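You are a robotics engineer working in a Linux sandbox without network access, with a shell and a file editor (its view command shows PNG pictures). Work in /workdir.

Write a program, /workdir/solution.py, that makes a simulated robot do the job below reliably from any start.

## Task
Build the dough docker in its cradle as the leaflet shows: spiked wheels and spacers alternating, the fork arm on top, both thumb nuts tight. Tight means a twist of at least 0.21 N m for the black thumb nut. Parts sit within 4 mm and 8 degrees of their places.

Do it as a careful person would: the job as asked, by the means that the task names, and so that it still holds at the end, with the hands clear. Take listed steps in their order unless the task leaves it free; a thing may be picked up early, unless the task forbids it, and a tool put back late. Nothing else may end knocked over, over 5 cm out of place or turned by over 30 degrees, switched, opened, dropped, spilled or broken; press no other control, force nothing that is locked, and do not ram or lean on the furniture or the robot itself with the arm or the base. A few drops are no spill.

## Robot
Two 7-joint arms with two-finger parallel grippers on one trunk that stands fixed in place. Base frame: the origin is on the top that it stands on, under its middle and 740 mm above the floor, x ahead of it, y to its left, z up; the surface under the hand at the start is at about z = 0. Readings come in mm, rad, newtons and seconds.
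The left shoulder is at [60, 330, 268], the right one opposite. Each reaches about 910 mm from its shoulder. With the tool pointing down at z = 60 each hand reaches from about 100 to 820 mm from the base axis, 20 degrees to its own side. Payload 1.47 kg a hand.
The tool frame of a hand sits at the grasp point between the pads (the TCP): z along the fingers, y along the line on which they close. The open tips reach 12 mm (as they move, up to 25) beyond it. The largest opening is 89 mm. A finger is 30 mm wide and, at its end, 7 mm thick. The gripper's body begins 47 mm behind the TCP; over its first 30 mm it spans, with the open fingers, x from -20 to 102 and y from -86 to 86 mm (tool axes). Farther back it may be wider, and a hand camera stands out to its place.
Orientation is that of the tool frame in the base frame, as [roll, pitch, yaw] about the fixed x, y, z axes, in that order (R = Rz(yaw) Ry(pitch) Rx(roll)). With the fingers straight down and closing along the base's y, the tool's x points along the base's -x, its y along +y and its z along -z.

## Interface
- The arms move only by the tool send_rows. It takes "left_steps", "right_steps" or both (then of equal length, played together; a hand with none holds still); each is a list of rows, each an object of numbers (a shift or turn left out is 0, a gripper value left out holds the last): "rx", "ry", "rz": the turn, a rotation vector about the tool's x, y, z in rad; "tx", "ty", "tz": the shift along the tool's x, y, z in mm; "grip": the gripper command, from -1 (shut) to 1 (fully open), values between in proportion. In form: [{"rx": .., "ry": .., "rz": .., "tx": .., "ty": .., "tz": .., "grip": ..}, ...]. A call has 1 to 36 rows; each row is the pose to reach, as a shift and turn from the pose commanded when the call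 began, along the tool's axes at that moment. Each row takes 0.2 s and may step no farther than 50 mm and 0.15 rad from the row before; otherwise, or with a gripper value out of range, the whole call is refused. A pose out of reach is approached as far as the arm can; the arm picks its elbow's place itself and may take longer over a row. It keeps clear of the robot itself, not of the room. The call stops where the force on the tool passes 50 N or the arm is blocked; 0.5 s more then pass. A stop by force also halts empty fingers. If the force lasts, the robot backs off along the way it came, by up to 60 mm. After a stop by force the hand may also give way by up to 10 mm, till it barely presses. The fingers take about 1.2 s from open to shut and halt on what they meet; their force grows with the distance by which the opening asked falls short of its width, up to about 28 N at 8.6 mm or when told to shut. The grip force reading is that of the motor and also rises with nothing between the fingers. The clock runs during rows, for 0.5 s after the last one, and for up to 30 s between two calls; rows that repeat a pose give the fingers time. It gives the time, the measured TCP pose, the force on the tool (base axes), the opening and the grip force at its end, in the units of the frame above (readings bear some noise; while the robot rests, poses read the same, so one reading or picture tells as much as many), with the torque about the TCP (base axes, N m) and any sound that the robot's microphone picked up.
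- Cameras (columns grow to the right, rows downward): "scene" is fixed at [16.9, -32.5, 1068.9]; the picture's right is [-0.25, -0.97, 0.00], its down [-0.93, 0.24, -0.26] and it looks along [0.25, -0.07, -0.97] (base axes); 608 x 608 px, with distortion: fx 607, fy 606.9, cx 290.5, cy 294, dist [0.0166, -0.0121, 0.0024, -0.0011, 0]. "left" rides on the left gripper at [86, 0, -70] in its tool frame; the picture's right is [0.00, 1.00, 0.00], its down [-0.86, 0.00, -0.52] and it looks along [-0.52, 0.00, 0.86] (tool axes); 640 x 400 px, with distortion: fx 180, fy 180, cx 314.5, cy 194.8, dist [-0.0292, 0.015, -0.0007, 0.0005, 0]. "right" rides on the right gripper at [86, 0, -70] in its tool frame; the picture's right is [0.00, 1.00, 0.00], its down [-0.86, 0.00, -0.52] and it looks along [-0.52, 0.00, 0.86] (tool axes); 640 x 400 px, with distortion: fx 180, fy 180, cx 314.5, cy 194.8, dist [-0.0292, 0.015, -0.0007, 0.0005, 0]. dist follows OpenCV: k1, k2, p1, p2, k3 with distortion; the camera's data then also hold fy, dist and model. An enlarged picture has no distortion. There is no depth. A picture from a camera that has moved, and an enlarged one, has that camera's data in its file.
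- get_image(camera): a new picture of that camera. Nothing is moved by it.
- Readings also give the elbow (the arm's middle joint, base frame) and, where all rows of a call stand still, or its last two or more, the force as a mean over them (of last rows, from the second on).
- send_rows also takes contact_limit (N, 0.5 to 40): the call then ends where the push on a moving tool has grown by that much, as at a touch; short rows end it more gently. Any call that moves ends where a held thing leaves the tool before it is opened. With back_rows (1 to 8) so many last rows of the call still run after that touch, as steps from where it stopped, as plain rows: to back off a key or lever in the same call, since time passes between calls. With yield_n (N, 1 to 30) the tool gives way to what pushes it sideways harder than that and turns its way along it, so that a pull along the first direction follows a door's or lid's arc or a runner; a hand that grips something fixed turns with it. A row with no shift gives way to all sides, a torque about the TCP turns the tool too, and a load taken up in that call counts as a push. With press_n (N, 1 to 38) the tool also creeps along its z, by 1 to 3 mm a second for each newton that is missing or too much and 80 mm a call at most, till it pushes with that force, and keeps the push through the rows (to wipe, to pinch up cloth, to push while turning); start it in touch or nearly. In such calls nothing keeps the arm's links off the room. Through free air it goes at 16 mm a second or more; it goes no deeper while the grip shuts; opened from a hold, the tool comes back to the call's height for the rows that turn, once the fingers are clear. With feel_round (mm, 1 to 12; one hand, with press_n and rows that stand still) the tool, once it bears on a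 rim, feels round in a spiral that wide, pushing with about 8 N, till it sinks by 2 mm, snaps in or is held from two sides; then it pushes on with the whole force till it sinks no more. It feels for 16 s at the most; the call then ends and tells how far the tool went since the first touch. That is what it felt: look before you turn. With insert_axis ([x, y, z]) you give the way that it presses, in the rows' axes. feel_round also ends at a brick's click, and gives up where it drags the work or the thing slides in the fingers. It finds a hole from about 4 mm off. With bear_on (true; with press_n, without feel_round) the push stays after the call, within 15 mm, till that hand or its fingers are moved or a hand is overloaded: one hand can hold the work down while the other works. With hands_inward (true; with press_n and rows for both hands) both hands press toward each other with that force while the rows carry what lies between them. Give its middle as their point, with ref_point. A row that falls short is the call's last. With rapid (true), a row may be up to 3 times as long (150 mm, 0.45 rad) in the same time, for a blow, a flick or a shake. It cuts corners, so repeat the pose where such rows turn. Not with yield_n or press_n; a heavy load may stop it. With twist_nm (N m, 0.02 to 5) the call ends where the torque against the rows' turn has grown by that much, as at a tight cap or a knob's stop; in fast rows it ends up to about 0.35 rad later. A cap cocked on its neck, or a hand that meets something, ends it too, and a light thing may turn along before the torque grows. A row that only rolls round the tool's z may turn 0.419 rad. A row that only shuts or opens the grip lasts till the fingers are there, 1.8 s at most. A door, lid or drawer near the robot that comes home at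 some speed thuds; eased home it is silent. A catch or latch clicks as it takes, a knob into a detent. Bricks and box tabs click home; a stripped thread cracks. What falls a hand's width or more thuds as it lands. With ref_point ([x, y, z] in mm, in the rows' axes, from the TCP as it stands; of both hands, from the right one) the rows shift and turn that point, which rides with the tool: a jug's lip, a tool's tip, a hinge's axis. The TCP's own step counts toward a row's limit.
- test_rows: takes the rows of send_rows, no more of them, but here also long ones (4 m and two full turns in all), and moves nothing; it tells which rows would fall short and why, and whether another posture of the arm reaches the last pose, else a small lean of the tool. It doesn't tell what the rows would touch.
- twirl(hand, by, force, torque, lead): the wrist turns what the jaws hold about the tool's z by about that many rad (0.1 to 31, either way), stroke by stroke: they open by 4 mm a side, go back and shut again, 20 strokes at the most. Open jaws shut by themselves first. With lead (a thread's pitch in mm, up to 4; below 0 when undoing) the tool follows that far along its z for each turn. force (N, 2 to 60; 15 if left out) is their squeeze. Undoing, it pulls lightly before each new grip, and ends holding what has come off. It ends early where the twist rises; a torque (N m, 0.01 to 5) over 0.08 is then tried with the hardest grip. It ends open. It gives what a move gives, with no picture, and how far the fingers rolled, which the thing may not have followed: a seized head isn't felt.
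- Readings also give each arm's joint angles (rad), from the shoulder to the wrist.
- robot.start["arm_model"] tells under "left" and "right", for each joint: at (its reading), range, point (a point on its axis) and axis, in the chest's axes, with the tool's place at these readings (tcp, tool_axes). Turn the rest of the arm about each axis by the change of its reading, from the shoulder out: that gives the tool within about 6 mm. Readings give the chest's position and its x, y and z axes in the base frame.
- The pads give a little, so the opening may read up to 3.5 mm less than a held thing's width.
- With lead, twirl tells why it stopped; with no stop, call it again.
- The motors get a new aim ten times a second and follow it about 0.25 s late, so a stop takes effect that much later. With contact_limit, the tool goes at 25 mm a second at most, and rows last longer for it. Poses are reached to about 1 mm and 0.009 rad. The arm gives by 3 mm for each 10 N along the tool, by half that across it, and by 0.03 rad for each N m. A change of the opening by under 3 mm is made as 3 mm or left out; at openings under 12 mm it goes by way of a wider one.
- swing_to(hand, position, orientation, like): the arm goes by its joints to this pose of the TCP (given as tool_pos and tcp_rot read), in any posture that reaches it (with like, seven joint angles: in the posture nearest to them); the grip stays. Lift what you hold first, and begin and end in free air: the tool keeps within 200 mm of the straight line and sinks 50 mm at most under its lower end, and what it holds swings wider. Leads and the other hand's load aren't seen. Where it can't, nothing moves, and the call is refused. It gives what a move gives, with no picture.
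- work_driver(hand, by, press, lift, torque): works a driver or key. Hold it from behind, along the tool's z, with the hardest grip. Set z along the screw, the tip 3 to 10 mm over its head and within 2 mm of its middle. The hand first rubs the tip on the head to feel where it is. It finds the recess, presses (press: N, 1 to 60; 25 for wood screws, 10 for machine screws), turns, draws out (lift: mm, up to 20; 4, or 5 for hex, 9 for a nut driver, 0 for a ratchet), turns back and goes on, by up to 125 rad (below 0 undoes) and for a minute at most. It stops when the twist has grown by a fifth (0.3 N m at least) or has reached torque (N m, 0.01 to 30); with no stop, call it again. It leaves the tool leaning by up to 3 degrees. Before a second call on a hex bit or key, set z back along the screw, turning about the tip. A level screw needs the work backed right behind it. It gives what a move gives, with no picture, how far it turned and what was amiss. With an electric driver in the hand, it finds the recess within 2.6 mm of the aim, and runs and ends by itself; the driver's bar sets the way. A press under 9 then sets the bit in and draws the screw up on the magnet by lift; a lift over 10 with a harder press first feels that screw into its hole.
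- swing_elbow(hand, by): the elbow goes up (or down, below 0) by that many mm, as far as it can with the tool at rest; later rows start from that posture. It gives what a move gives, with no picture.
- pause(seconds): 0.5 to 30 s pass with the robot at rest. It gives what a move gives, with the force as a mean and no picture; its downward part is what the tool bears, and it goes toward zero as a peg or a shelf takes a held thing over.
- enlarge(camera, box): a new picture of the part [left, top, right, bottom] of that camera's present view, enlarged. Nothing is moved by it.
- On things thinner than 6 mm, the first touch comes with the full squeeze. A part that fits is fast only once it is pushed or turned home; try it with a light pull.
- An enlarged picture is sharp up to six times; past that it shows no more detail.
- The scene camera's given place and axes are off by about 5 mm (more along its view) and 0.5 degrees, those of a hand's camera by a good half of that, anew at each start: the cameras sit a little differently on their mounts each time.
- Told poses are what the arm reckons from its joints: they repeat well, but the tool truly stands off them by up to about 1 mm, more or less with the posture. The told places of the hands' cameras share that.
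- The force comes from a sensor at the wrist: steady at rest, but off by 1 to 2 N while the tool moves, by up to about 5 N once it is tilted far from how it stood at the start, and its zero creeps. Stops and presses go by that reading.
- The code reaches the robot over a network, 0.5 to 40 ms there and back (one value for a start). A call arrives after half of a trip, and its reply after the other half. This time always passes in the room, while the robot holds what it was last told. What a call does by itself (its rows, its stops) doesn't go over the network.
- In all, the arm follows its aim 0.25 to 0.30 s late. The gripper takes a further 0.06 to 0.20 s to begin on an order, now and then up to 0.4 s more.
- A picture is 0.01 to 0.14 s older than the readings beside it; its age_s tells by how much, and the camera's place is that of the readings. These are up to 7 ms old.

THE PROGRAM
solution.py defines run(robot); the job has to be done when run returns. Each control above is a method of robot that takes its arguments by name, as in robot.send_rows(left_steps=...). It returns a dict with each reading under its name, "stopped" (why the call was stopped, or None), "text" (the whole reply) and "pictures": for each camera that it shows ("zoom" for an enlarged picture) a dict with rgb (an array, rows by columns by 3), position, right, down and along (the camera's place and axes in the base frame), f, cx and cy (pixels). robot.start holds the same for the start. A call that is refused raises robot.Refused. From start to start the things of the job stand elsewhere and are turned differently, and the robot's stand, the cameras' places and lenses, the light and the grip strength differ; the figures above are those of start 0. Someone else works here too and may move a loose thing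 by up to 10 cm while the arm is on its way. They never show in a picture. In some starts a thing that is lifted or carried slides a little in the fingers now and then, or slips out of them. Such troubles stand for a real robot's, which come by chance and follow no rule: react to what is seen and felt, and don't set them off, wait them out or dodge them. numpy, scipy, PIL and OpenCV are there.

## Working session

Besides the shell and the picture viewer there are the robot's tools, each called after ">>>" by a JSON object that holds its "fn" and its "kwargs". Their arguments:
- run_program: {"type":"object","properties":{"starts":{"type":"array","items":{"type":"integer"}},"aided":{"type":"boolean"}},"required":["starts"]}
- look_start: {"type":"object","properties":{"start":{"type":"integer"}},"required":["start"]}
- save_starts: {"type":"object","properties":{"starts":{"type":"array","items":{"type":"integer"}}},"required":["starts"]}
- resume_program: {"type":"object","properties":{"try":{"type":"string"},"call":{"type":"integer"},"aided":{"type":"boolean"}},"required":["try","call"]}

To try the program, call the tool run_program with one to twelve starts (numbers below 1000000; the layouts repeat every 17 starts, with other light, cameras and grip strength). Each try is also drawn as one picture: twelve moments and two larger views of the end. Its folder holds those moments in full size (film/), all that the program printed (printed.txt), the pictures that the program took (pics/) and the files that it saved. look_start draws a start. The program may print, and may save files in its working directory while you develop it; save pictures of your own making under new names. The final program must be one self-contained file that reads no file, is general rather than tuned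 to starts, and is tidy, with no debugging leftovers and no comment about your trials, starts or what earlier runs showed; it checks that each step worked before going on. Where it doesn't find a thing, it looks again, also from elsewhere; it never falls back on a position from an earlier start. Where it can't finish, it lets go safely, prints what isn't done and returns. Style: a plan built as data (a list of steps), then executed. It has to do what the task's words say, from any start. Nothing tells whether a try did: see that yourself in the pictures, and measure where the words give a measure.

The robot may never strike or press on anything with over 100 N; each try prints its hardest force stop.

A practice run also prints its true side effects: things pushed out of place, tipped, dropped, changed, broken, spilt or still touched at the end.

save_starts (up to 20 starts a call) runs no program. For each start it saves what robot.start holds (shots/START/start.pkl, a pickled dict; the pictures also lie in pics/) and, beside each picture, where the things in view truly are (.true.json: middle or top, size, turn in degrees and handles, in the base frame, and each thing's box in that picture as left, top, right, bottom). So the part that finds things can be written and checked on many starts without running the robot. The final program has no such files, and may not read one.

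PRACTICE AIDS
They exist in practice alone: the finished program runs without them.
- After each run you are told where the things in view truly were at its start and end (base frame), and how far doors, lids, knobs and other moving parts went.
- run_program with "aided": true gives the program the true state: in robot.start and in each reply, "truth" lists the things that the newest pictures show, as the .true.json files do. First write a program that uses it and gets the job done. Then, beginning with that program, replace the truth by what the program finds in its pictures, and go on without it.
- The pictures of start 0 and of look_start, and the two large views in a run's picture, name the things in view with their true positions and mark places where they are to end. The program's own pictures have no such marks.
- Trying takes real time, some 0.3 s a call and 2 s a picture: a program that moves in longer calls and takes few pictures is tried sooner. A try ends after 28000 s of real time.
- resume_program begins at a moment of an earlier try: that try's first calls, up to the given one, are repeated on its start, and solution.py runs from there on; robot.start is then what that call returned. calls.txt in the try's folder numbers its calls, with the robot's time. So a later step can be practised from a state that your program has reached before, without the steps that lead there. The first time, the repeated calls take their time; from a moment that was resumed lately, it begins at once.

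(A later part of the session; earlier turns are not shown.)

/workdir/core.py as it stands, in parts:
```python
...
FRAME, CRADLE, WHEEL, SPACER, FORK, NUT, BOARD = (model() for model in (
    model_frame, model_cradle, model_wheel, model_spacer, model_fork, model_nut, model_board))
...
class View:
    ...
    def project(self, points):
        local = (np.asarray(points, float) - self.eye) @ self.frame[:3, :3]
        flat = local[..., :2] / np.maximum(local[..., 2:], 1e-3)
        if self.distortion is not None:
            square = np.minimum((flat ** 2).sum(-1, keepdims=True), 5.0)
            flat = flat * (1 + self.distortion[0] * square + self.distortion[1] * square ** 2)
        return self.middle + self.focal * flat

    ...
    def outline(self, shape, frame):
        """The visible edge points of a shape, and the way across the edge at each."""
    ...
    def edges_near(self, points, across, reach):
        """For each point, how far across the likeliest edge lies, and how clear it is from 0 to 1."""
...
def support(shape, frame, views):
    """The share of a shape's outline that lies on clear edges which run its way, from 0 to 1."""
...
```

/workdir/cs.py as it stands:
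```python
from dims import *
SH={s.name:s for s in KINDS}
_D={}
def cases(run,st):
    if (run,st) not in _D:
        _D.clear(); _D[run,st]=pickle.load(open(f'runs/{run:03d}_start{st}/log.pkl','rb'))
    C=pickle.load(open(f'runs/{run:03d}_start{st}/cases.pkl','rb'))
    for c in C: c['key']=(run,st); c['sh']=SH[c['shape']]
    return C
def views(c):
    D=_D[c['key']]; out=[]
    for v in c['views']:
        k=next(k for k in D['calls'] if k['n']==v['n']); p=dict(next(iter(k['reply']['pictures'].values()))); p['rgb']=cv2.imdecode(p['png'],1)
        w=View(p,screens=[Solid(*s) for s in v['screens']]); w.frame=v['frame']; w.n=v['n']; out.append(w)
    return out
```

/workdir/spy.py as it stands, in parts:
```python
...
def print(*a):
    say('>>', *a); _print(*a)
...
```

```bash
cd /workdir && cat src/j_plan.py; cat spy.py
```

```text
# ---------------------------------------------------------------- the job

def make_plan():
    """The leaflet's steps in their order."""
    plan = [Step("frame in the cradle", FRAME, CRADLE, SEAT, POCKET_DEPTH)]
    height = COLLAR_TOP
    for index in range(WHEEL.count + SPACER.count):
        shape = (WHEEL, SPACER)[index % 2]
        half = -shape.foot(np.eye(4))
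        plan.append(Step(f"{shape.name} {index // 2 + 1} on the axle", shape, FRAME,
                         AXLE @ pose((0, 0, height + half)), STUD_TOP))
        height += 2 * half
    plan.append(Step("fork arm on the studs", FORK, FRAME, (AXLE + POST) / 2 @ pose((0, 0, SHOULDER + 3)), STUD_TOP))
    for name, column in (("axle", AXLE), ("post", POST)):
        plan.append(Step(f"thumb nut tight on the {name}", NUT, FRAME, column @ pose((0, 0, SHOULDER + 15)),
                         STUD_TOP, thread=5.4))
    return plan


def run(robot):
    readings = dict(robot.start)
    bench = Bench(robot.start, [Arm(robot, readings, name) for name in ("right", "left")])
    pilot = Pilot(bench)
    fitter = Fitter(bench, pilot, Scout(robot, bench, pilot))
    plan = make_plan()
    while plan and fitter.accomplish(plan[0]):
        plan.pop(0)
    fitter.withdraw()
    print("Not done: " + "; ".join(step.words for step in plan) + "." if plan else "The dough docker is built.")

# ======== development recorder
import pickle as _pickle, time as _time, traceback as _tb, os as _os
np.set_printoptions(precision=2, suppress=True, linewidth=200)
_LOG = []
_OUT = []
_T = {}
def say(*a):
    _OUT.append(' '.join(str(x) for x in a))
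class Spy:
    def __init__(s, robot):
        s._r = robot; s.start = robot.start; s.Refused = robot.Refused; s.n = 0; s.state = dict(robot.start)
        if 'left' not in robot.start['pictures']:
            s.start = dict(robot.start); s.start['pictures'] = {c: robot.get_image(camera=c)['pictures'][c] for c in ('left', 'right', 'scene')}; s.n = 3
    def __getattr__(s, name):
        def call(**kw):
            t0 = _time.time()
            try: r = getattr(s._r, name)(**kw)
            except s.Refused as e:
                say('REFUSED', name, e); raise
            s.n += 1; _T[name] = _T.get(name, 0) + _time.time() - t0
            s.state.update(r)
            rec = {k: v for k, v in r.items() if k != 'pictures'}
            rec['pictures'] = {c: {k: v for k, v in p.items() if k != 'rgb'} for c, p in r.get('pictures', {}).items()}
            for c, p in r.get('pictures', {}).items(): rec['pictures'][c]['png'] = cv2.imencode('.png', p['rgb'])[1]
            _LOG.append(dict(n=s.n, call=name, args=kw, reply=rec, state={k: v for k, v in s.state.items() if k not in ('pictures', 'text', 'truth', 'arm_model')}))
            h = kw.get('hand') or ('left' if 'left_steps' in kw else 'right')
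            if 't' in r:
                opts = {k: v for k, v in kw.items() if not k.endswith('steps') and k not in ('hand', 'like', 'position', 'orientation')}
                extra = [l for l in r['text'].split('\n') if not l.startswith(('t:', 'left_', 'right_', 'chest', 'left joints allow', 'right joints allow'))]
                say('#%d %.0fs %s %s' % (s.n, r['t'], name[:5], h[0]), opts or '', r[h + '_tool_pos'], 'F', r[h + '_wrist_force'], 'M', r[h + '_moment'], 'w', r[h + '_grip_width'], r[h + '_grasp_force'], *extra)
            else: say('#%d %s' % (s.n, name), kw.get('camera', ''), r['text'][:200] if name == 'test_rows' else '')
            return r
        return call
_real_run = run
_print = print
def print(*a):
    say('>>', *a); _print(*a)
def run(robot):
    spy = Spy(robot); t0 = _time.time()
    try: _real_run(spy)
    except Exception:
        say(_tb.format_exc()); _print(_tb.format_exc()[-700:])
    finally:
        say('TIME', round(_time.time() - t0), {k: round(v) for k, v in _T.items()}, 'cpu', round(_time.process_time()), 'MB', __import__('resource').getrusage(0).ru_maxrss // 1000, _time.ctime(t0))
        start = dict(spy.start)
        _pickle.dump(dict(start=start, calls=_LOG), open('log.pkl', 'wb'))
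        open('trace.txt', 'w').write('\n'.join(_OUT) + '\n')
```

```bash
cd /workdir && cat t26.py; cat tr.sh; nproc; free -g
```

```text
from cs import *
import sys
plan=make_plan(); idx={s.words:i for i,s in enumerate(plan)}
def ev(step,seat,host,vs):
    sh=step.shape; solids=Thing(step.host,host).solids; vs=[v.behind(solids) for v in vs]
    guesses=[host@seat@upright(0,t) for t in ((0,-.17,.17) if sh.period else (0,))]
    s0,f0=best_fit(sh,guesses,vs,SETTLED*(.5,.5,1,1,1,1),2.0)
    shifts=np.arange(-3,step.entry,1.5)[:,None]*host[:3,2]
    s1,f1=best_match(sh,guesses,shifts,vs,LYING)
    e0=inverse(host@seat)@f0; e1=inverse(host@seat)@f1
    return s0,e0[2,3],math.hypot(*e0[:2,3]),s1,e1[2,3]
for run,st in [(22,17),(22,29),(22,24),(22,23),(22,33)]:
    C=[c for c in cases(run,st) if c['who']=='check']
    a=[];b=[]
    for c in C:
        i=idx[c['words']]; vs=views(c)
        r=ev(plan[i],c['seat'],c['host'],vs); a.append('%s%d %.2f/%.2f(%.0f)'%(c['shape'][:3],len(vs),r[0],r[3],r[4]))
        if 1<=i<15 and len(vs)==1:
            r=ev(plan[i+1],plan[i+1].seat,c['host'],vs); b.append('%s %.2f/%.2f(%.0f)'%(plan[i+1].shape.name[:3],r[0],r[3],r[4]))
    print(st,'present',' '.join(a)); print('   absent',' '.join(b),flush=True)
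#!/bin/bash
# tr.sh RUN START PATTERN before after [max]
grep -n -m${6:-1} -B${4:-12} -A${5:-3} -- "$3" runs/$(printf %03d $1)_start$2/trace.txt | cut -d- -f2- | sed -e "s/{'contact_limit': \([0-9]\).0}/c\1/" -e 's/stopped in row.*changed by as much.*/TOUCH/' -e 's/send_ //' -e 's/ M \[[^]]*\]//' -e 's/^[0-9]*://' | cut -c1-${W:-190}
2
               total        used        free      shared  buff/cache   available
Mem:               3           0           3           0           0           3
Swap:              0           0           0
```

```bash
cd /workdir && for s in 34 45 50; do echo == $s; grep -E '^>>' runs/026_start$s/trace.txt | head -20; done; for s in 43 35 44 41 49; do echo == $s; grep -E '^>>|TIME' runs/026_start$s/trace.txt | head; grep CHECK runs/026_start$s/trace.txt | awk '{printf "%s | ", $0}' | cut -c1-1800; echo; done
```

```text
== 34
>> Trouble with the spacer 6 on the axle: the fingers shut to 0 mm, which is not the spacer.
>> Trouble with the spacer 6 on the axle: the fingers shut to 0 mm, which is not the spacer.
>> Trouble with the spacer 6 on the axle: neither hand can get hold of the spacer.
>> Trouble with the spacer 6 on the axle: neither hand can get hold of the spacer.
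>> Trouble with the spacer 6 on the axle: neither hand can get hold of the spacer.
>> Trouble with the spacer 6 on the axle: neither hand can get hold of the spacer.
>> Trouble with the spacer 6 on the axle: neither hand can get hold of the spacer.
>> Trouble with the spacer 6 on the axle: neither hand can get hold of the spacer.
>> Trouble with the spacer 6 on the axle: neither hand can get hold of the spacer.
>> Trouble with the spacer 6 on the axle: neither hand can get hold of the spacer.
>> Trouble with the spacer 6 on the axle: neither hand can get hold of the spacer.
>> Trouble with the spacer 6 on the axle: neither hand can get hold of the spacer.
>> Not done: spacer 6 on the axle; spiked wheel 7 on the axle; fork arm on the studs; thumb nut tight on the axle; thumb nut tight on the post.
== 45
>> Trouble with the frame in the cradle: the frame cannot be made out in the fingers.
>> Trouble with the frame in the cradle: the frame cannot be made out in the fingers.
>> Trouble with the frame in the cradle: the frame cannot be made out in the fingers.
>> Trouble with the frame in the cradle: the frame cannot be made out in the fingers.
>> Trouble with the frame in the cradle: the right hand met something on its way.
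>> Trouble with the frame in the cradle: the frame cannot be made out in the fingers.
>> Trouble with the frame in the cradle: the frame cannot be made out in the fingers.
>> Trouble with the frame in the cradle: the frame cannot be made out in the fingers.
>> Trouble with the frame in the cradle: the frame cannot be made out in the fingers.
>> Trouble with the frame in the cradle: the right hand met something on its way.
>> Trouble with the frame in the cradle: the right hand met something on its way.
>> Trouble with the frame in the cradle: the right hand fell short of its aim.
>> Trouble in withdrawing: the right hand met something on its way down.
>> Not done: frame in the cradle; spiked wheel 1 on the axle; spacer 1 on the axle; spiked wheel 2 on the axle; spacer 2 on the axle; spiked wheel 3 on the axle; spacer 3 on the axle; spiked wheel 4 on the axle; spacer 4 on the axle; spiked wheel 5 on the axle; spacer 5 on the axle; spiked wheel 6 on the axle; spacer 6 on the axle; spiked wheel 7 on the axle; fork arm on the studs; thumb nut tight on the axle; thumb nut tight on the post.
== 50
>> Trouble with the thumb nut tight on the axle: the right hand met something on its way down.
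>> Trouble with the thumb nut tight on the axle: the nut turns without getting tight.
>> Trouble with the thumb nut tight on the axle: the frame is no longer where it was.
>> Trouble with the thumb nut tight on the axle: the frame is not to be seen.
>> Trouble with the thumb nut tight on the axle: the frame is not to be seen.
>> Trouble with the thumb nut tight on the axle: the frame is not to be seen.
>> Trouble with the thumb nut tight on the axle: the frame is not to be seen.
>> Trouble with the thumb nut tight on the axle: the frame is not to be seen.
>> Trouble with the thumb nut tight on the axle: the frame is not to be seen.
>> Trouble with the thumb nut tight on the axle: the frame is not to be seen.
>> Trouble with the thumb nut tight on the axle: the frame is not to be seen.
>> Trouble with the thumb nut tight on the axle: the frame is not to be seen.
>> Not done: thumb nut tight on the axle; thumb nut tight on the post.
== 43
>> Trouble with the spacer 4 on the axle: the fingers shut to 0 mm, which is not the spacer.
>> The dough docker is built.
TIME 1779 {'get_image': 2, 'swing_to': 147, 'enlarge': 111, 'send_rows': 383, 'test_rows': 6, 'twirl': 797} cpu 187 MB 340 Sat Dec 26 04:09:23 2026
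CHECK frame in the cradle 0.74 [-0.21  0.29 -0.55] [0.41 0.33 0.17] | CHECK spiked wheel 1 on the axle 0.7 [-0.58  0.33  0.11] [-0.07  0.07  0.3 ] | CHECK spacer 1 on the axle 0.96 [-0.11 -0.63 -0.41] [-0.02 -0.02  0.  ] | CHECK spiked wheel 2 on the axle 0.68 [0.07 0.2  0.34] [0.06 0.02 0.12] | CHECK spacer 2 on the axle 0.95 [ 0.14  0.26 -1.83] [-0.02  0.06  9.74] | CHECK spiked wheel 3 on the axle 0.7 [-0.17  0.33 -0.62] [ 0.03  0.06 -0.12] | CHECK spacer 3 on the axle 0.93 [-0.31 -0.22 -1.54] [-0.03 -0.03 -9.74] | CHECK spiked wheel 4 on the axle 0.71 [ 0.1   0.05 -0.4 ] [-0.05  0.01 -0.2 ] | CHECK spacer 4 on the axle 0.93 [-0.43  0.35 -1.28] [-0.1  -0.08 -0.  ] | CHECK spiked wheel 5 on the axle 0.68 [-0.   -0.03 -0.61] [ 0.    0.09 -0.16] | CHECK spacer 5 on the axle 0.93 [ 0.15 -0.45 -1.8 ] [0.01 0.07 0.  ] | CHECK spiked wheel 6 on the axle 0.74 [-0.24  0.87 -0.4 ] [-0.11  0.13 -0.17] | CHECK spacer 6 on the axle 0.9 [ 0.33  0.22 -1.72] [-0.03  0.11 -9.74] | CHECK spiked wheel 7 on the axle 0.7 [ 0.01  0.16 -0.47] [ 0.11 -0.   -0.13] | CHECK fork arm on the studs 0.81 [ 0.24 -0.55 -0.52] [-0.11 -0.14 -0.24] | CHECK thumb nut tight on the axle 0.84 [-0.46 -0.33 -1.7 ] [-0.13 -0.11 -9.74] | CHECK thumb nut tight on the post 0.83 [-0.29 -0.6  -1.6 ] [ 0.02 -0.   -9.74] | 

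== 35
>> Trouble with the thumb nut tight on the post: the thumb nut is no longer where it was.
>> The dough docker is built.
TIME 2318 {'get_image': 3, 'swing_to': 232, 'enlarge': 139, 'send_rows': 465, 'test_rows': 2, 'twirl': 1094} cpu 234 MB 351 Sat Dec 26 04:09:24 2026
CHECK frame in the cradle 0.73 [-0.07  0.05 -0.16] [-0.02  0.33 -0.14] | CHECK spiked wheel 1 on the axle 0.79 [-0.34 -0.04  1.47] [ 0.02 -0.04  0.78] | CHECK spacer 1 on the axle 0.95 [-0.71  0.38 -0.25] [0.04 0.01 9.74] | CHECK spiked wheel 2 on the axle 0.76 [-0.57 -0.11 -1.08] [-0.05  0.09 -3.95] | CHECK spacer 2 on the axle 0.94 [-0.76 -0.36  0.16] [0.02 0.01 9.74] | CHECK spiked wheel 3 on the axle 0.7 [-0.48  0.53  0.47] [ 0.08 -0.03 -2.32] | CHECK spacer 3 on the axle 0.94 [-0.27  0.14  0.14] [ 0.03 -0.08 -9.74] | CHECK spiked wheel 4 on the axle 0.71 [-0.22  0.36 -0.34] [ 0.07  0.02 -0.14] | CHECK spacer 4 on the axle 0.94 [-0.61  0.47  0.01] [-0.03 -0.09 -9.74] | CHECK spiked wheel 5 on the axle 0.74 [ 0.09 -0.45 -0.31] [-0.04  0.03  0.07] | CHECK spacer 5 on the axle 0.92 [-0.78 -0.35 -0.51] [ 0.05 -0.04  9.74] | CHECK spiked wheel 6 on the axle 0.77 [-0.48 -0.43  0.21] [ 0.    0.04 -0.11] | CHECK spacer 6 on the axle 0.93 [-0.63  0.45 -0.52] [ 0.04 -0.12 -9.74] | CHECK spiked wheel 7 on the axle 0.76 [ 0.25 -0.43  0.22] [-0.    0.02  0.22] | CHECK fork arm on the studs 0.78 [-0.22  0.11  0.86] [ 0.02  0.16 -0.31] | CHECK thumb nut tight on the axle 0.85 [ 0.15  0.38 -1.88] [ 0.16 -0.1   0.  ] | CHECK thumb nut tight on the post 0.86 [ 0.42  1.08 -0.93] [-0.13 -0.07 -9.74] | 

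== 44
>> The dough docker is built.
TIME 1703 {'get_image': 3, 'swing_to': 150, 'enlarge': 107, 'send_rows': 359, 'test_rows': 3, 'twirl': 777} cpu 164 MB 352 Sat Dec 26 04:09:07 2026
CHECK frame in the cradle 0.77 [-0.2  -0.3   0.18] [ 0.07  0.37 -0.17] | CHECK spiked wheel 1 on the axle 0.71 [ 0.57 -0.56  1.04] [-0.03 -0.01  0.78] | CHECK spacer 1 on the axle 0.96 [-0.37 -0.48 -0.6 ] [ 0.01  0.06 -9.74] | CHECK spiked wheel 2 on the axle 0.63 [-0.34  0.17  0.19] [-0.06 -0.01  0.52] | CHECK spacer 2 on the axle 0.95 [-0.08 -0.36 -1.65] [ 0.02  0.08 -0.  ] | CHECK spiked wheel 3 on the axle 0.55 [0.14 0.94 4.21] [ 0.03 -0.06  2.12] | CHECK spiked wheel 3 on the axle 0.67 [-1.24  0.22  0.38] [-0.06 -0.09  1.8 ] | CHECK spacer 3 on the axle 0.94 [-0.67  0.46 -0.79] [ 0.01  0.04 -9.74] | CHECK spiked wheel 4 on the axle 0.67 [-0.44 -0.11 -0.33] [-0.14 -0.03  0.17] | CHECK spacer 4 on the axle 0.9 [ 0.29  0.2  -1.78] [ 0.03  0.09 -9.74] | CHECK spiked wheel 5 on the axle 0.72 [ 0.44 -0.06 -0.95] [-0.08  0.08  0.1 ] | CHECK spacer 5 on the axle 0.89 [ 0.36 -0.4  -1.76] [-0.08 -0.08  9.74] | CHECK spiked wheel 6 on the axle 0.78 [-0.02  0.04 -0.73] [-0.02 -0.01  0.  ] | CHECK spacer 6 on the axle 0.92 [-0.55 -0.55 -0.8 ] [-0.06 -0.06 -0.  ] | CHECK spiked wheel 7 on the axle 0.74 [-0.14  0.35 -0.25] [-0.1  -0.   -0.04] | CHECK fork arm on the studs 0.76 [0.13 0.65 0.94] [0.09 0.2  0.53] | CHECK thumb nut tight on the axle 0.87 [-0.95 -0.2  -1.78] [ 0.03 -0.03 -0.  ] | CHECK thumb nut tight on the post 0.82 [ 0.93 -0.76 -2.17] [-0.07 -0.07 -9.74] | 

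== 41
>> The dough docker is built.
TIME 1983 {'get_image': 3, 'swing_to': 123, 'enlarge': 103, 'send_rows': 400, 'test_rows': 2, 'twirl': 1083} cpu 130 MB 344 Sat Dec 26 04:09:09 2026
CHECK frame in the cradle 0.78 [-0.1   0.13  0.44] [0.19 0.19 0.29] | CHECK spiked wheel 1 on the axle 0.77 [-0.64  0.24  0.12] [-0.05  0.02  0.15] | CHECK spacer 1 on the axle 0.94 [-0.68 -0.34  0.79] [-0.05  0.04  0.  ] | CHECK spiked wheel 2 on the axle 0.73 [-0.6   0.43  0.24] [-0.03  0.04  0.47] | CHECK spacer 2 on the axle 0.93 [ 0.11  0.57 -0.83] [ 0.04  0.04 -9.74] | CHECK spiked wheel 3 on the axle 0.76 [-0.43  0.2  -0.29] [-0.06  0.04  1.3 ] | CHECK spacer 3 on the axle 0.94 [-0.27  0.39 -0.24] [-0.02 -0.05  0.  ] | CHECK spiked wheel 4 on the axle 0.72 [-0.01  0.67  2.02] [-0.02  0.1  -1.24] | CHECK spacer 4 on the axle 0.94 [-0.19  0.17 -0.33] [ 0.02 -0.06  9.74] | CHECK spiked wheel 5 on the axle 0.69 [ 0.58 -0.04  1.61] [0.01 0.05 0.12] | CHECK spacer 5 on the axle 0.88 [-0.33  0.05 -1.65] [-0.03 -0.04  9.74] | CHECK spiked wheel 6 on the axle 0.76 [0.23 0.73 0.26] [-0.05  0.04  0.03] | CHECK spacer 6 on the axle 0.9 [ 0.56  0.07 -1.39] [ 0.02 -0.02 -0.  ] | CHECK spiked wheel 7 on the axle 0.8 [-0.27  0.59 -0.83] [-0.28  0.14  0.22] | CHECK fork arm on the studs 0.8 [ 0.31 -0.24 -0.16] [-0.05 -0.13 -0.19] | CHECK thumb nut tight on the axle 0.86 [ 0.64  0.56 -1.61] [0.07 0.05 0.  ] | CHECK thumb nut tight on the post 0.81 [-0.06 -0.78 -0.17] [-0.22 -0.31  9.74] | 

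== 49
>> Trouble with the spacer 3 on the axle: the spacer is no longer where it was.
>> Trouble with the thumb nut tight on the post: the thumb nut is no longer where it was.
>> The dough docker is built.
TIME 2137 {'get_image': 3, 'swing_to': 258, 'enlarge': 158, 'send_rows': 359, 'test_rows': 5, 'twirl': 964} cpu 226 MB 350 Sat Dec 26 04:09:18 2026
CHECK frame in the cradle 0.84 [0.26 0.18 0.2 ] [ 0.02  0.24 -0.13] | CHECK spiked wheel 1 on the axle 0.73 [-0.46 -0.29 -1.  ] [-0.07  0.08 -0.87] | CHECK spacer 1 on the axle 0.95 [ 0.28 -0.39 -1.23] [-0.07  0.08  9.74] | CHECK spiked wheel 2 on the axle 0.65 [ 1.05 -0.18  2.27] [ 0.15 -0.15 -0.9 ] | CHECK spacer 2 on the axle 0.95 [-0.44  0.07 -0.56] [0.   0.08 0.  ] | CHECK spiked wheel 3 on the axle 0.69 [ 0.59  0.25 -0.43] [-0.04  0.05 -4.37] | CHECK spacer 3 on the axle 0.96 [-0.64  0.77 -0.99] [0.   0.03 9.74] | CHECK spiked wheel 4 on the axle 0.69 [ 0.3  -0.21  0.18] [ 0.04 -0.04 -0.54] | CHECK spacer 4 on the axle 0.96 [-0.9  -0.03 -0.86] [ 0.04  0.   -9.74] | CHECK spiked wheel 5 on the axle 0.75 [-0.14  0.52 -0.08] [-0.07 -0.04 -0.15] | CHECK spacer 5 on the axle 0.9 [ 0.25  0.05 -1.05] [ 0.02 -0.01 -9.74] | CHECK spiked wheel 6 on the axle 0.79 [-0.06 -0.09  0.88] [ 0.01  0.11 -0.01] | CHECK spacer 6 on the axle 0.92 [-0.09  0.79 -0.5 ] [-0.    0.07 -9.74] | CHECK spiked wheel 7 on the axle 0.81 [ 0.09 -0.25 -0.7 ] [-0.07 -0.01 -0.24] | CHECK fork arm on the studs 0.93 [0.71 0.38 0.89] [0.07 0.21 0.04] | CHECK thumb nut tight on the axle 0.81 [-0.1   0.   -1.35] [-0.1  -0.06  9.74] | CHECK thumb nut tight on the post 0.85 [ 0.41 -0.11 -1.31] [-0.08  0.02 -0.  ] | 
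```

```bash
cd /workdir && W=200 ./tr.sh 26 50 "frame is no longer" 14 30; (OMP_NUM_THREADS=1 timeout 500 python3 t26.py > t26.out 2>&1 &)
```

```text
#1131 2743s l c7 [204.9, -10.5, 67.5] F [-1.2, 0.3, 0.3] w 42.0 0.1 head pan, tilt: [-0.386, 1.004]
#1132 2746s l c5 [205.3, -10.4, 42.5] F [-1.3, 0.5, 0.3] w 42.0 0.0 head pan, tilt: [-0.386, 1.004]
#1133 2747s l  [205.3, -10.4, 42.4] F [-0.9, 0.5, 0.5] w 28.9 28.0 head pan, tilt: [-0.386, 1.004]
#1134 2748s l c7 [205.0, -10.4, 67.7] F [-1.0, 0.0, -0.1] w 28.9 28.2 head pan, tilt: [-0.386, 1.004]
#1135 2750s l  [205.0, -9.9, 252.8] F [-1.0, 0.4, -0.1] w 28.9 27.9 head pan, tilt: [-0.386, 1.004]
#1136 2752s swing l  [303.7, -172.3, 252.7] F [-1.0, 0.1, 0.1] w 28.9 27.6 head pan, tilt: [-0.386, 1.004]
#1137 enlarge left 
follow frame 0.69 [ 403.73 -261.76   23.14] by [ 1.98 -0.19 -0.02] [-0.02 -0.01 -0.34]
#1138 test_rows  every row is in reach
#1139 2754s l  [317.6, -256.3, 252.5] F [-1.2, 0.4, -0.3] w 28.9 27.8 head pan, tilt: [-0.386, 1.004]
#1140 test_rows  every row is in reach
#1141 2756s l c7 [319.6, -255.6, 222.5] F [-1.1, 0.9, 0.9] w 28.9 28.1 head pan, tilt: [-0.386, 1.004]
#1142 enlarge left 
follow frame 0.5 [ 401.75 -261.69   23.13] by [-1.98  0.06 -0.01] [ 0.04  0.82 -0.38]
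>> Trouble with the thumb nut tight on the axle: the frame is no longer where it was.
#1143 test_rows  every row is in reach
#1144 2758s l c7 [319.5, -255.6, 246.9] F [-1.3, 0.2, 0.1] w 28.9 28.2 head pan, tilt: [-0.386, 1.004]
#1145 2761s swing l  [248.5, 433.3, 388.9] F [-1.2, 0.3, 0.0] w 28.9 28.0 head pan, tilt: [-0.386, 1.004]
#1146 2764s swing r  [209.6, -260.2, 289.9] F [0.0, 0.3, -0.6] w 44.5 0.1 head pan, tilt: [-0.386, 1.004]
#1147 enlarge right 
hints frame True []
hints frame False []
#1148 2768s swing r  [245.1, -669.2, 289.8] F [0.0, 0.2, -1.0] w 44.5 0.1 head pan, tilt: [-0.386, 1.004]
#1149 enlarge right 
#1150 2769s swing r  [335.7, -648.8, 289.8] F [0.1, 0.2, -1.0] w 44.5 0.1 head pan, tilt: [-0.386, 1.004]
#1151 enlarge right 
#1152 2772s swing r  [334.7, -399.8, 290.5] F [0.0, -0.2, -0.6] w 44.5 0.0 head pan, tilt: [-0.386, 1.004]
#1153 enlarge right 
#1154 2774s swing r  [265.3, -408.0, 290.1] F [0.2, 0.3, -1.1] w 44.5 0.0 head pan, tilt: [-0.386, 1.004]
#1155 enlarge right 
#1156 2776s swing r  [264.9, -157.3, 290.6] F [0.1, 0.3, -0.7] w 44.5 0.1 head pan, tilt: [-0.386, 1.004]
#1157 enlarge right 
#1158 2779s swing r  [334.3, -150.0, 290.3] F [0.0, 0.2, -0.7] w 44.5 0.1 head pan, tilt: [-0.386, 1.004]
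#1159 enlarge right 
#1160 2781s swing r  [333.6, 101.0, 289.0] F [0.0, 0.4, -1.2] w 44.5 0.1 head pan, tilt: [-0.386, 1.004]
#1161 enlarge right 
#1162 2783s swing r  [244.1, 80.6, 289.8] F [-0.2, 0.2, -0.7] w 44.5 0.0 head pan, tilt: [-0.386, 1.004]
#1163 enlarge right 
hints frame True []
hints frame False [(np.float64(0.08), [405.0, -263.0, 22.0])]
#1164 2787s swing r  [363.2, -212.5, 255.0] F [0.1, 0.0, -0.9] w 44.5 0.2 head pan, tilt: [-0.386, 1.004]
#1165 enlarge right 
#1166 2789s swing r  [265.7, -207.9, 254.8] F [0.4, 0.6, -0.6] w 44.5 0.1 head pan, tilt: [-0.386, 1.004]
#1167 enlarge right 
EXAMINE frame 0.37 [ 403.93 -263.5    23.02] yaw -4.4 tilt 0.3
```

```bash
cd /workdir && for s in 34 43 35 44 41 49 50; do echo -n "$s: "; grep -E '^follow frame' runs/026_start$s/trace.txt | awk '{printf "%s ", $3}'; echo; done; for s in 17 29 24 23 33; do echo -n "$s: "; grep -E '^follow frame' runs/022_start$s/trace.txt | awk '{printf "%s ", $3}'; echo; done; grep -h '^follow' runs/026_*/trace.txt | grep -v 'follow frame' | awk '{k=$2; s=($3+0>0)?$3:$4; print k, s}' | sort -k1,1 -k2,2n | awk '{a[$1]=a[$1]" "$2} END {for (k in a) print k, substr(a[k],1,150)}'
```

```text
34: 0.73 0.73 0.84 0.81 0.83 0.83 0.85 0.82 0.83 0.84 0.84 0.79 0.84 0.82 0.84 0.8 0.84 0.82 0.84 0.78 0.84 0.81 0.84 0.76 
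43: 0.74 0.72 0.84 0.84 0.84 0.85 0.85 0.81 0.85 0.84 0.86 0.82 0.85 0.84 0.85 0.8 0.86 0.85 0.85 0.79 0.86 0.84 0.87 0.75 0.86 0.85 0.82 0.8 0.84 0.58 0.73 0.59 0.79 0.52 
35: 0.77 0.76 0.82 0.84 0.78 0.83 0.8 0.82 0.76 0.82 0.79 0.8 0.86 0.86 0.8 0.78 0.8 0.82 0.78 0.76 0.78 0.82 0.77 0.78 0.76 0.81 0.88 0.81 0.82 0.62 0.77 0.64 0.66 0.82 0.54 
44: 0.74 0.76 0.86 0.85 0.85 0.86 0.85 0.83 0.85 0.87 0.86 0.81 0.85 0.86 0.87 0.83 0.86 0.86 0.85 0.8 0.87 0.87 0.85 0.79 0.86 0.87 0.86 0.8 0.86 0.57 0.83 0.71 0.79 0.54 
41: 0.76 0.77 0.87 0.87 0.86 0.84 0.86 0.83 0.85 0.84 0.86 0.84 0.85 0.85 0.86 0.82 0.84 0.84 0.86 0.8 0.86 0.85 0.73 0.82 0.78 0.87 0.85 0.84 0.73 0.84 0.6 0.78 0.65 0.76 0.57 
49: 0.81 0.8 0.87 0.87 0.86 0.85 0.87 0.82 0.85 0.86 0.88 0.85 0.87 0.86 0.86 0.82 0.87 0.87 0.86 0.8 0.88 0.86 0.86 0.78 0.88 0.88 0.89 0.81 0.89 0.64 0.78 0.68 0.79 0.53 
50: 0.75 0.76 0.85 0.84 0.85 0.86 0.87 0.85 0.87 0.87 0.86 0.85 0.88 0.87 0.86 0.84 0.87 0.87 0.86 0.82 0.87 0.87 0.87 0.81 0.87 0.86 0.88 0.81 0.86 0.63 0.78 0.68 0.51 0.69 0.5 
17: 0.7 0.69 0.82 0.82 0.77 0.78 0.76 0.77 0.8 0.8 0.79 0.78 0.78 0.8 0.81 0.81 0.8 0.8 0.82 0.8 0.8 0.8 0.8 0.78 0.8 0.79 0.78 0.78 
29: 0.78 0.75 0.85 0.87 0.84 0.86 0.83 0.84 0.82 0.84 0.83 0.82 0.81 0.84 0.82 0.8 0.82 0.84 0.83 0.8 0.86 0.86 0.83 0.77 0.83 0.83 0.84 0.78 0.77 0.84 0.61 0.78 0.7 
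24: 0.74 0.74 0.82 0.83 0.8 0.83 0.82 0.83 0.82 0.81 0.83 0.83 0.83 0.81 0.83 0.82 0.82 0.83 0.84 0.83 0.81 0.83 0.84 0.8 0.78 0.83 0.85 0.82 0.79 0.84 0.61 0.72 0.62 0.77 0.55 
23: 0.78 0.78 0.83 0.85 0.84 0.82 0.86 0.83 0.86 0.83 0.87 0.85 0.86 0.84 0.85 0.82 0.87 0.85 0.86 0.82 0.87 0.84 0.86 0.81 0.88 0.84 0.86 0.8 0.86 0.65 0.77 0.65 0.86 0.56 
33: 0.75 0.76 0.87 0.84 0.86 0.87 0.87 0.79 0.86 0.87 0.86 0.85 0.85 0.86 0.86 0.86 0.83 0.78 0.85 0.84 0.86 0.81 0.85 0.85 0.87 0.79 0.87 0.85 0.87 0.81 0.85 0.61 0.76 0.64 
spacer  0.48 0.73 0.83 0.85 0.87 0.87 0.87 0.88 0.89 0.89 0.9 0.9 0.9 0.91 0.91 0.91 0.92 0.92 0.92 0.92 0.92 0.92 0.93 0.93 0.93 0.93 0.93 0.93 0.94 0.94 0.
cradle  0.57 0.59 0.61 0.61 0.61 0.61 0.62 0.63 0.64 0.64 0.72 0.74 0.75 0.76 0.76 0.78 0.8 0.8 0.81 0.83 0.84 0.84 0.85 0.86 0.88 0.89 0.9 0.91 0.91 0.91 0.
thumb  0.14 0.17 0.62 0.63 0.72 0.72 0.73 0.74 0.74 0.75 0.75 0.76 0.76 0.76 0.77 0.77 0.78 0.78 0.78 0.78 0.78 0.78 0.79 0.79 0.79 0.79 0.8 0.8 0.81 0.81 0
spiked  0.66 0.68 0.68 0.68 0.69 0.69 0.7 0.7 0.71 0.71 0.72 0.72 0.72 0.72 0.72 0.73 0.73 0.73 0.73 0.73 0.73 0.73 0.73 0.73 0.73 0.73 0.74 0.74 0.74 0.74 0
fork  0.88 0.89 0.9 0.9 0.9 0.91 0.91 0.92 0.93 0.93 0.94 0.94
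```

```bash
cd /workdir && cat cs.py replay.py; cat t26.out; grep -n "^follow frame" runs/026_start43/trace.txt | tail -7; tail -60 runs/026_start43/trace.txt | sed -e 's/ M \[[^]]*\]//' -e 's/head pan.*//' | cut -c1-170
```

```text
from dims import *
SH={s.name:s for s in KINDS}
_D={}
def cases(run,st):
    if (run,st) not in _D:
        _D.clear(); _D[run,st]=pickle.load(open(f'runs/{run:03d}_start{st}/log.pkl','rb'))
    C=pickle.load(open(f'runs/{run:03d}_start{st}/cases.pkl','rb'))
    for c in C: c['key']=(run,st); c['sh']=SH[c['shape']]
    return C
def views(c):
    D=_D[c['key']]; out=[]
    for v in c['views']:
        k=next(k for k in D['calls'] if k['n']==v['n']); p=dict(next(iter(k['reply']['pictures'].values()))); p['rgb']=cv2.imdecode(p['png'],1)
        w=View(p,screens=[Solid(*s) for s in v['screens']]); w.frame=v['frame']; w.n=v['n']; out.append(w)
    return out
import sys,pickle,re,cv2,numpy as np,types
run,st=int(sys.argv[1]),int(sys.argv[2]); d=f'runs/{run:03d}_start{st}'
D=pickle.load(open(d+'/log.pkl','rb'))
src=open(d+'/solution.py').read().split('# ======== development recorder')[0]
M=types.ModuleType('old'); sys.modules['old']=M; M.say=lambda *a:None; M.print=lambda *a:None
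exec(compile(src,'old','exec'),M.__dict__)
class Done(BaseException): pass
class Rob:
    class Refused(Exception): pass
    start=D['start']; i=0
    def __getattr__(s,name):
        def call(**kw):
            if s.i>=len(D['calls']): raise Done
            c=D['calls'][s.i]
            if c['call']!=name or (name=='swing_to' and np.abs(np.subtract(kw['position'],c['args']['position'])).max()>.5):
                if name=='swing_to': raise s.Refused('no way')
                print('diverged',c['n'],c['call'],name); raise Done
            s.i+=1; r=dict(c['reply']); r['pictures']={k:dict(p,rgb=cv2.imdecode(p['png'],1),n=c['n']) for k,p in r['pictures'].items()}
            return r
        return call
rob=Rob(); cases=[]
vi=M.View.__init__
def init(s,p,*a,**k): vi(s,p,*a,**k); s.n=p.get('n')
M.View.__init__=init
V=lambda v:dict(n=v.n,frame=v.frame.copy(),screens=[(s.frame,s.half,s.round) for s in v.screens])
ctx={}
bm=M.best_match
def best_match(shape,guesses,shifts,views,spread,tries=4):
    guesses=list(guesses); r=bm(shape,guesses,shifts,views,spread,tries)
    f=sys._getframe(1); who=f.f_code.co_name; up=f.f_back.f_code.co_name
    if who=='recognise': who,up=up,who
    if who in('sight','follow','check','examine'):
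        L=f.f_locals; ex={}
        if who=='sight': ex=dict(tool=L['tool'],load=L['load'].frame.copy(),host=L['host'].frame.copy())
        if who=='check': ex=dict(seat=L['seat'],host=L['host'].frame.copy(),words=L['step'].words)
        cases.append(dict(who=who,up=up,n=rob.i,shape=shape.name,guess=guesses[len(guesses)//2 if who=='sight' else 0],views=[V(v) for v in views],score=r[0],frame=r[1],**ex))
    return r
M.best_match=best_match
try: M.run(rob)
except Done: pass
pickle.dump(cases,open(d+'/cases.pkl','wb')); print(st,rob.i,len(D['calls']),len(cases))
17 present fra1 0.68/0.67(1) spi1 0.80/0.78(-1) spa1 0.92/0.94(-1) spi1 0.68/0.65(3) spi2 0.55/0.55(-0) spa1 0.88/0.90(-2) spi1 0.67/0.67(-0) spa1 0.92/0.92(-1) spi1 0.67/0.66(1) spa1 0.85/0.88(-1) spi1 0.69/0.69(-1)
   absent spa 0.00/0.00(120) spi 0.29/0.35(-3) spa 0.05/0.14(14) spi 0.23/0.29(-4) spa 0.09/0.17(11) spi 0.19/0.30(-3) spa 0.14/0.16(15) spi 0.16/0.22(-3) spa 0.15/0.14(12)
29 present fra1 0.81/0.81(0) spi1 0.74/0.75(-0) spa1 0.94/0.95(-0) spi1 0.73/0.73(-0) spa1 0.92/0.95(-1) spi1 0.74/0.74(-1) spa1 0.94/0.95(-1) spi1 0.79/0.79(-0) spa1 0.89/0.90(-0) spi1 0.74/0.72(1) spa1 0.92/0.92(-1) spi1 0.77/0.78(-1) spa1 0.90/0.92(-1) spi1 0.68/0.74(-2) for1 0.85/0.84(1) thu1 0.83/0.83(-2)
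   absent spa 0.17/0.20(20) spi 0.27/0.24(3) spa 0.15/0.17(11) spi 0.24/0.28(-3) spa 0.14/0.00(90) spi 0.22/0.28(-3) spa 0.15/0.25(35) spi 0.16/0.27(-3) spa 0.14/0.14(12) spi 0.13/0.25(-2) spa 0.05/0.25(15) spi 0.12/0.25(-2) for 0.35/0.29(-2) thu 0.12/0.22(-0)
674:follow frame 0.8 [305.72  -7.92  23.18] by [ 0.16  0.03 -0.04] [ 0.02 -0.1   0.05]
699:follow frame 0.84 [305.16  -7.59  23.18] by [-0.56  0.33  0.  ] [-0.17 -0.01  0.02]
703:follow frame 0.58 [305.1   -7.62  23.38] by [-0.06 -0.03  0.2 ] [ 0.07 -0.01 -0.12]
762:follow frame 0.73 [305.68  -7.96  23.28] by [ 0.58 -0.34 -0.1 ] [0.11 0.08 0.06]
766:follow frame 0.59 [305.74  -7.92  23.05] by [ 0.06  0.04 -0.22] [ 0.04 -0.01  0.06]
830:follow frame 0.79 [305.95  -8.37  23.06] by [ 0.21 -0.45  0.01] [-0.27 -0.    0.66]
834:follow frame 0.52 [305.93  -8.41  23.27] by [-0.02 -0.03  0.21] [ 0.06 -0.07  0.04]
#613 1344s send_ l {'contact_limit': 5.0} [218.8, 337.1, 42.8] F [0.1, 0.3, 0.8] w 44.0 0.1
#614 1346s send_ l  [219.0, 337.1, 43.2] F [0.6, -0.3, 2.4] w 29.6 27.4
#615 test_rows  every row is in reach
#616 1347s send_ l {'contact_limit': 7.0} [218.3, 336.9, 68.5] F [0.1, 0.2, 0.5] w 29.6 28.2
#617 test_rows  every row is in reach
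#618 1349s send_ l  [218.1, 337.0, 258.4] F [0.2, 0.3, 0.4] w 29.6 27.9
LAY [ 283.56 -131.23   24.03] tilt 0
#619 1352s swing l  [284.0, -134.0, 257.8] F [0.1, 0.6, 0.8] w 29.6 28.1
#620 1360s send_ l {'contact_limit': 7.0} [284.4, -132.7, 70.2] F [0.0, 0.3, 1.0] w 29.6 27.7
#621 1363s send_ l {'contact_limit': 5.0} [284.5, -133.0, 45.0] F [0.0, 0.3, 0.9] w 29.6 27.9
#622 1364s send_ l  [284.5, -133.0, 44.9] F [0.0, 0.3, 0.7] w 41.6 0.0
#623 1366s send_ l {'contact_limit': 7.0} [284.5, -133.1, 70.0] F [0.1, 0.2, 0.7] w 41.6 0.1
#624 1368s send_ l  [284.1, -132.8, 256.0] F [0.0, 0.8, 0.4] w 41.6 0.1
#625 1370s swing l  [260.7, -91.3, 254.9] F [0.3, 0.3, 1.1] w 41.6 0.2
#626 enlarge left 
#627 1374s swing l  [279.4, -20.4, 255.2] F [0.0, 0.3, 1.0] w 41.6 0.1
#628 enlarge left 
EXAMINE thumb nut 0.81 [ 283.51 -132.05   23.33] yaw -60.1 tilt 0.7
PICK left thumb nut [ 283.51 -132.05   23.  ] heading 120 tilt 0 [ 0.   -0.   20.66] 30.0
#629 1377s swing l  [283.0, -132.1, 252.2] F [0.1, 0.4, 1.0] w 41.6 0.0
#630 enlarge left 
follow thumb nut 0.78 [ 283.45 -132.48   22.86] by [-0.06 -0.43 -0.14] [ 0.1  -0.08  0.  ]
#631 1385s send_ l {'contact_limit': 7.0} [283.6, -132.0, 87.8] F [0.1, 0.3, 0.9] w 41.6 0.1
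#632 enlarge left 
follow thumb nut 0.77 [ 283.38 -132.39   22.42] by [-0.08  0.08 -0.44] [ 0.02 -0.09 -0.  ]
#633 1386s send_ l {'contact_limit': 7.0} [283.5, -132.2, 67.7] F [0.1, 0.3, 0.9] w 41.6 0.1
#634 1389s send_ l {'contact_limit': 5.0} [283.0, -132.3, 42.9] F [0.1, 0.3, 1.1] w 41.6 0.0
#635 1390s send_ l  [283.0, -132.3, 42.9] F [-0.1, 0.4, 1.1] w 29.6 28.3
#636 1392s send_ l {'contact_limit': 7.0} [283.5, -132.4, 68.8] F [0.0, 0.4, 0.7] w 29.6 27.6
#637 1394s send_ l  [283.4, -132.6, 253.0] F [0.2, 0.4, 0.2] w 29.6 27.8
#638 1396s swing l  [197.3, 7.8, 252.7] F [0.0, 0.3, 0.7] w 29.6 27.8
#639 enlarge left 
follow frame 0.79 [305.95  -8.37  23.06] by [ 0.21 -0.45  0.01] [-0.27 -0.    0.66]
#640 1397s send_ l  [281.5, -9.2, 252.5] F [-0.1, 0.3, 0.7] w 29.6 28.3
#641 1399s send_ l {'contact_limit': 7.0} [280.8, -9.1, 221.8] F [0.3, 0.4, 0.6] w 29.6 27.7
#642 enlarge left 
follow frame 0.52 [305.93  -8.41  23.27] by [-0.02 -0.03  0.21] [ 0.06 -0.07  0.04]
held 0.89 [ 0.16  0.63 20.37] by [-0.07  0.91 -0.11] [0.52 0.31 0.  ]
#643 1400s send_ l {'contact_limit': 7.0} [281.4, -8.4, 214.9] F [0.1, 0.5, 0.9] w 29.6 27.9
#644 1402s send_ l {'contact_limit': 4.0} [281.2, -8.4, 201.3] F [0.0, 0.6, 1.5] w 29.6 27.2 stopped in row 9 (left hand): the force on the tool changed by as much as was
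height 5.05 of 0.0 5.4 (-0.4, 0) at [-0.48  0.02]
#645 1404s send_ l  [281.2, -8.4, 201.2] F [0.2, 0.7, 1.0] w 41.6 0.1
#646 1409s send_ l {'contact_limit': 7.0} [281.3, -9.2, 205.8] F [0.1, 0.3, 0.9] w 41.6 0.0
#647 1410s send_ l {'contact_limit': 5.0} [281.3, -9.8, 201.9] F [0.1, 0.2, 1.0] w 41.6 0.0
#648 1462s twirl l {'by': 15.0, 'force': 15, 'torque': 0.3, 'lead': 1.0} [281.8, -8.2, 199.5] F [0.2, 0.4, 0.8] w 44.4 0.0 fingers rolled: 14.992 strokes: 6
#649 1468s send_ l {'contact_limit': 7.0} [280.9, -9.7, 203.7] F [0.2, 0.6, 0.8] w 44.4 0.0
#650 1473s send_ l {'contact_limit': 7.0} [281.2, -9.9, 203.5] F [0.1, 0.5, 0.9] w 44.4 0.0
#651 1474s send_ l {'contact_limit': 5.0} [281.4, -10.1, 200.1] F [0.2, 0.4, 0.9] w 44.4 0.1
#652 1527s twirl l {'by': 15.0, 'force': 15, 'torque': 0.3, 'lead': 1.0} [281.5, -8.9, 196.8] F [-0.1, 0.2, 0.8] w 44.4 0.0 fingers rolled: 14.992 strokes: 6
#653 1533s send_ l {'contact_limit': 7.0} [280.2, -9.1, 201.2] F [0.0, 0.2, 1.0] w 44.4 0.0
#654 1538s send_ l {'contact_limit': 7.0} [280.7, -8.9, 201.2] F [0.0, 0.2, 1.2] w 44.4 0.1
#655 1539s send_ l {'contact_limit': 5.0} [280.8, -9.0, 197.7] F [0.3, 0.3, 1.0] w 44.4 0.1
#656 1578s twirl l {'by': 15.0, 'force': 15, 'torque': 0.3, 'lead': 1.0} [281.1, -9.0, 196.2] F [0.1, 0.2, 0.9] w 45.2 0.0 fingers rolled: 8.186 strokes: 5 stopped: the t
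#657 1580s send_ l {'contact_limit': 7.0} [280.8, -9.1, 221.5] F [-0.2, 0.5, 0.7] w 45.2 0.1
#658 1581s send_ l  [281.6, -8.8, 252.0] F [0.1, 0.1, 1.1] w 45.2 0.0
#659 enlarge left 
CHECK thumb nut tight on the post 0.83 [-0.29 -0.6  -1.6 ] [ 0.02 -0.   -9.74]
#660 1584s swing l  [224.3, 468.7, 389.5] F [0.1, 0.3, 0.8] w 45.2 0.1
>> The dough docker is built.
TIME 1779 {'get_image': 2, 'swing_to': 147, 'enlarge': 111, 'send_rows': 383, 'test_rows': 6, 'twirl': 797} cpu 187 MB 340 Sat Dec 26 04:09:23 2026
```

```bash
cd /workdir && cat > t27.py <<'EOF'
from cs import *
C=[c for c in cases(26,43) if c['who']=='follow' and c['shape']=='frame']
ims=[]
for c in C[-5:][::2]:
    vs=views(c); print(c['n'],round(c['score'],2),[round(support(FRAME,c['frame'],[v]),2) for v in vs])
    v=vs[-1]; p,a,seen=v.outline(FRAME,c['frame']); im=cv2.cvtColor(v.rgb,cv2.COLOR_RGB2BGR).copy()
    off,clear=v.edges_near(p[seen],a[seen],0.6)
    for q,o,cl in zip(v.project(p[seen]),off,clear): cv2.circle(im,tuple(np.round(q).astype(int)),2,(0,255,0) if cl>.5 else (0,0,255),-1)
    ims.append(cv2.resize(im,None,fx=600/im.shape[0],fy=600/im.shape[0]))
cv2.imwrite('v/a.png',np.hstack(ims))
EOF
python3 t27.py
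```

```text
537 0.58 [0.83, 0.34]
587 0.59 [0.72, 0.46]
642 0.52 [0.77, 0.27]
```

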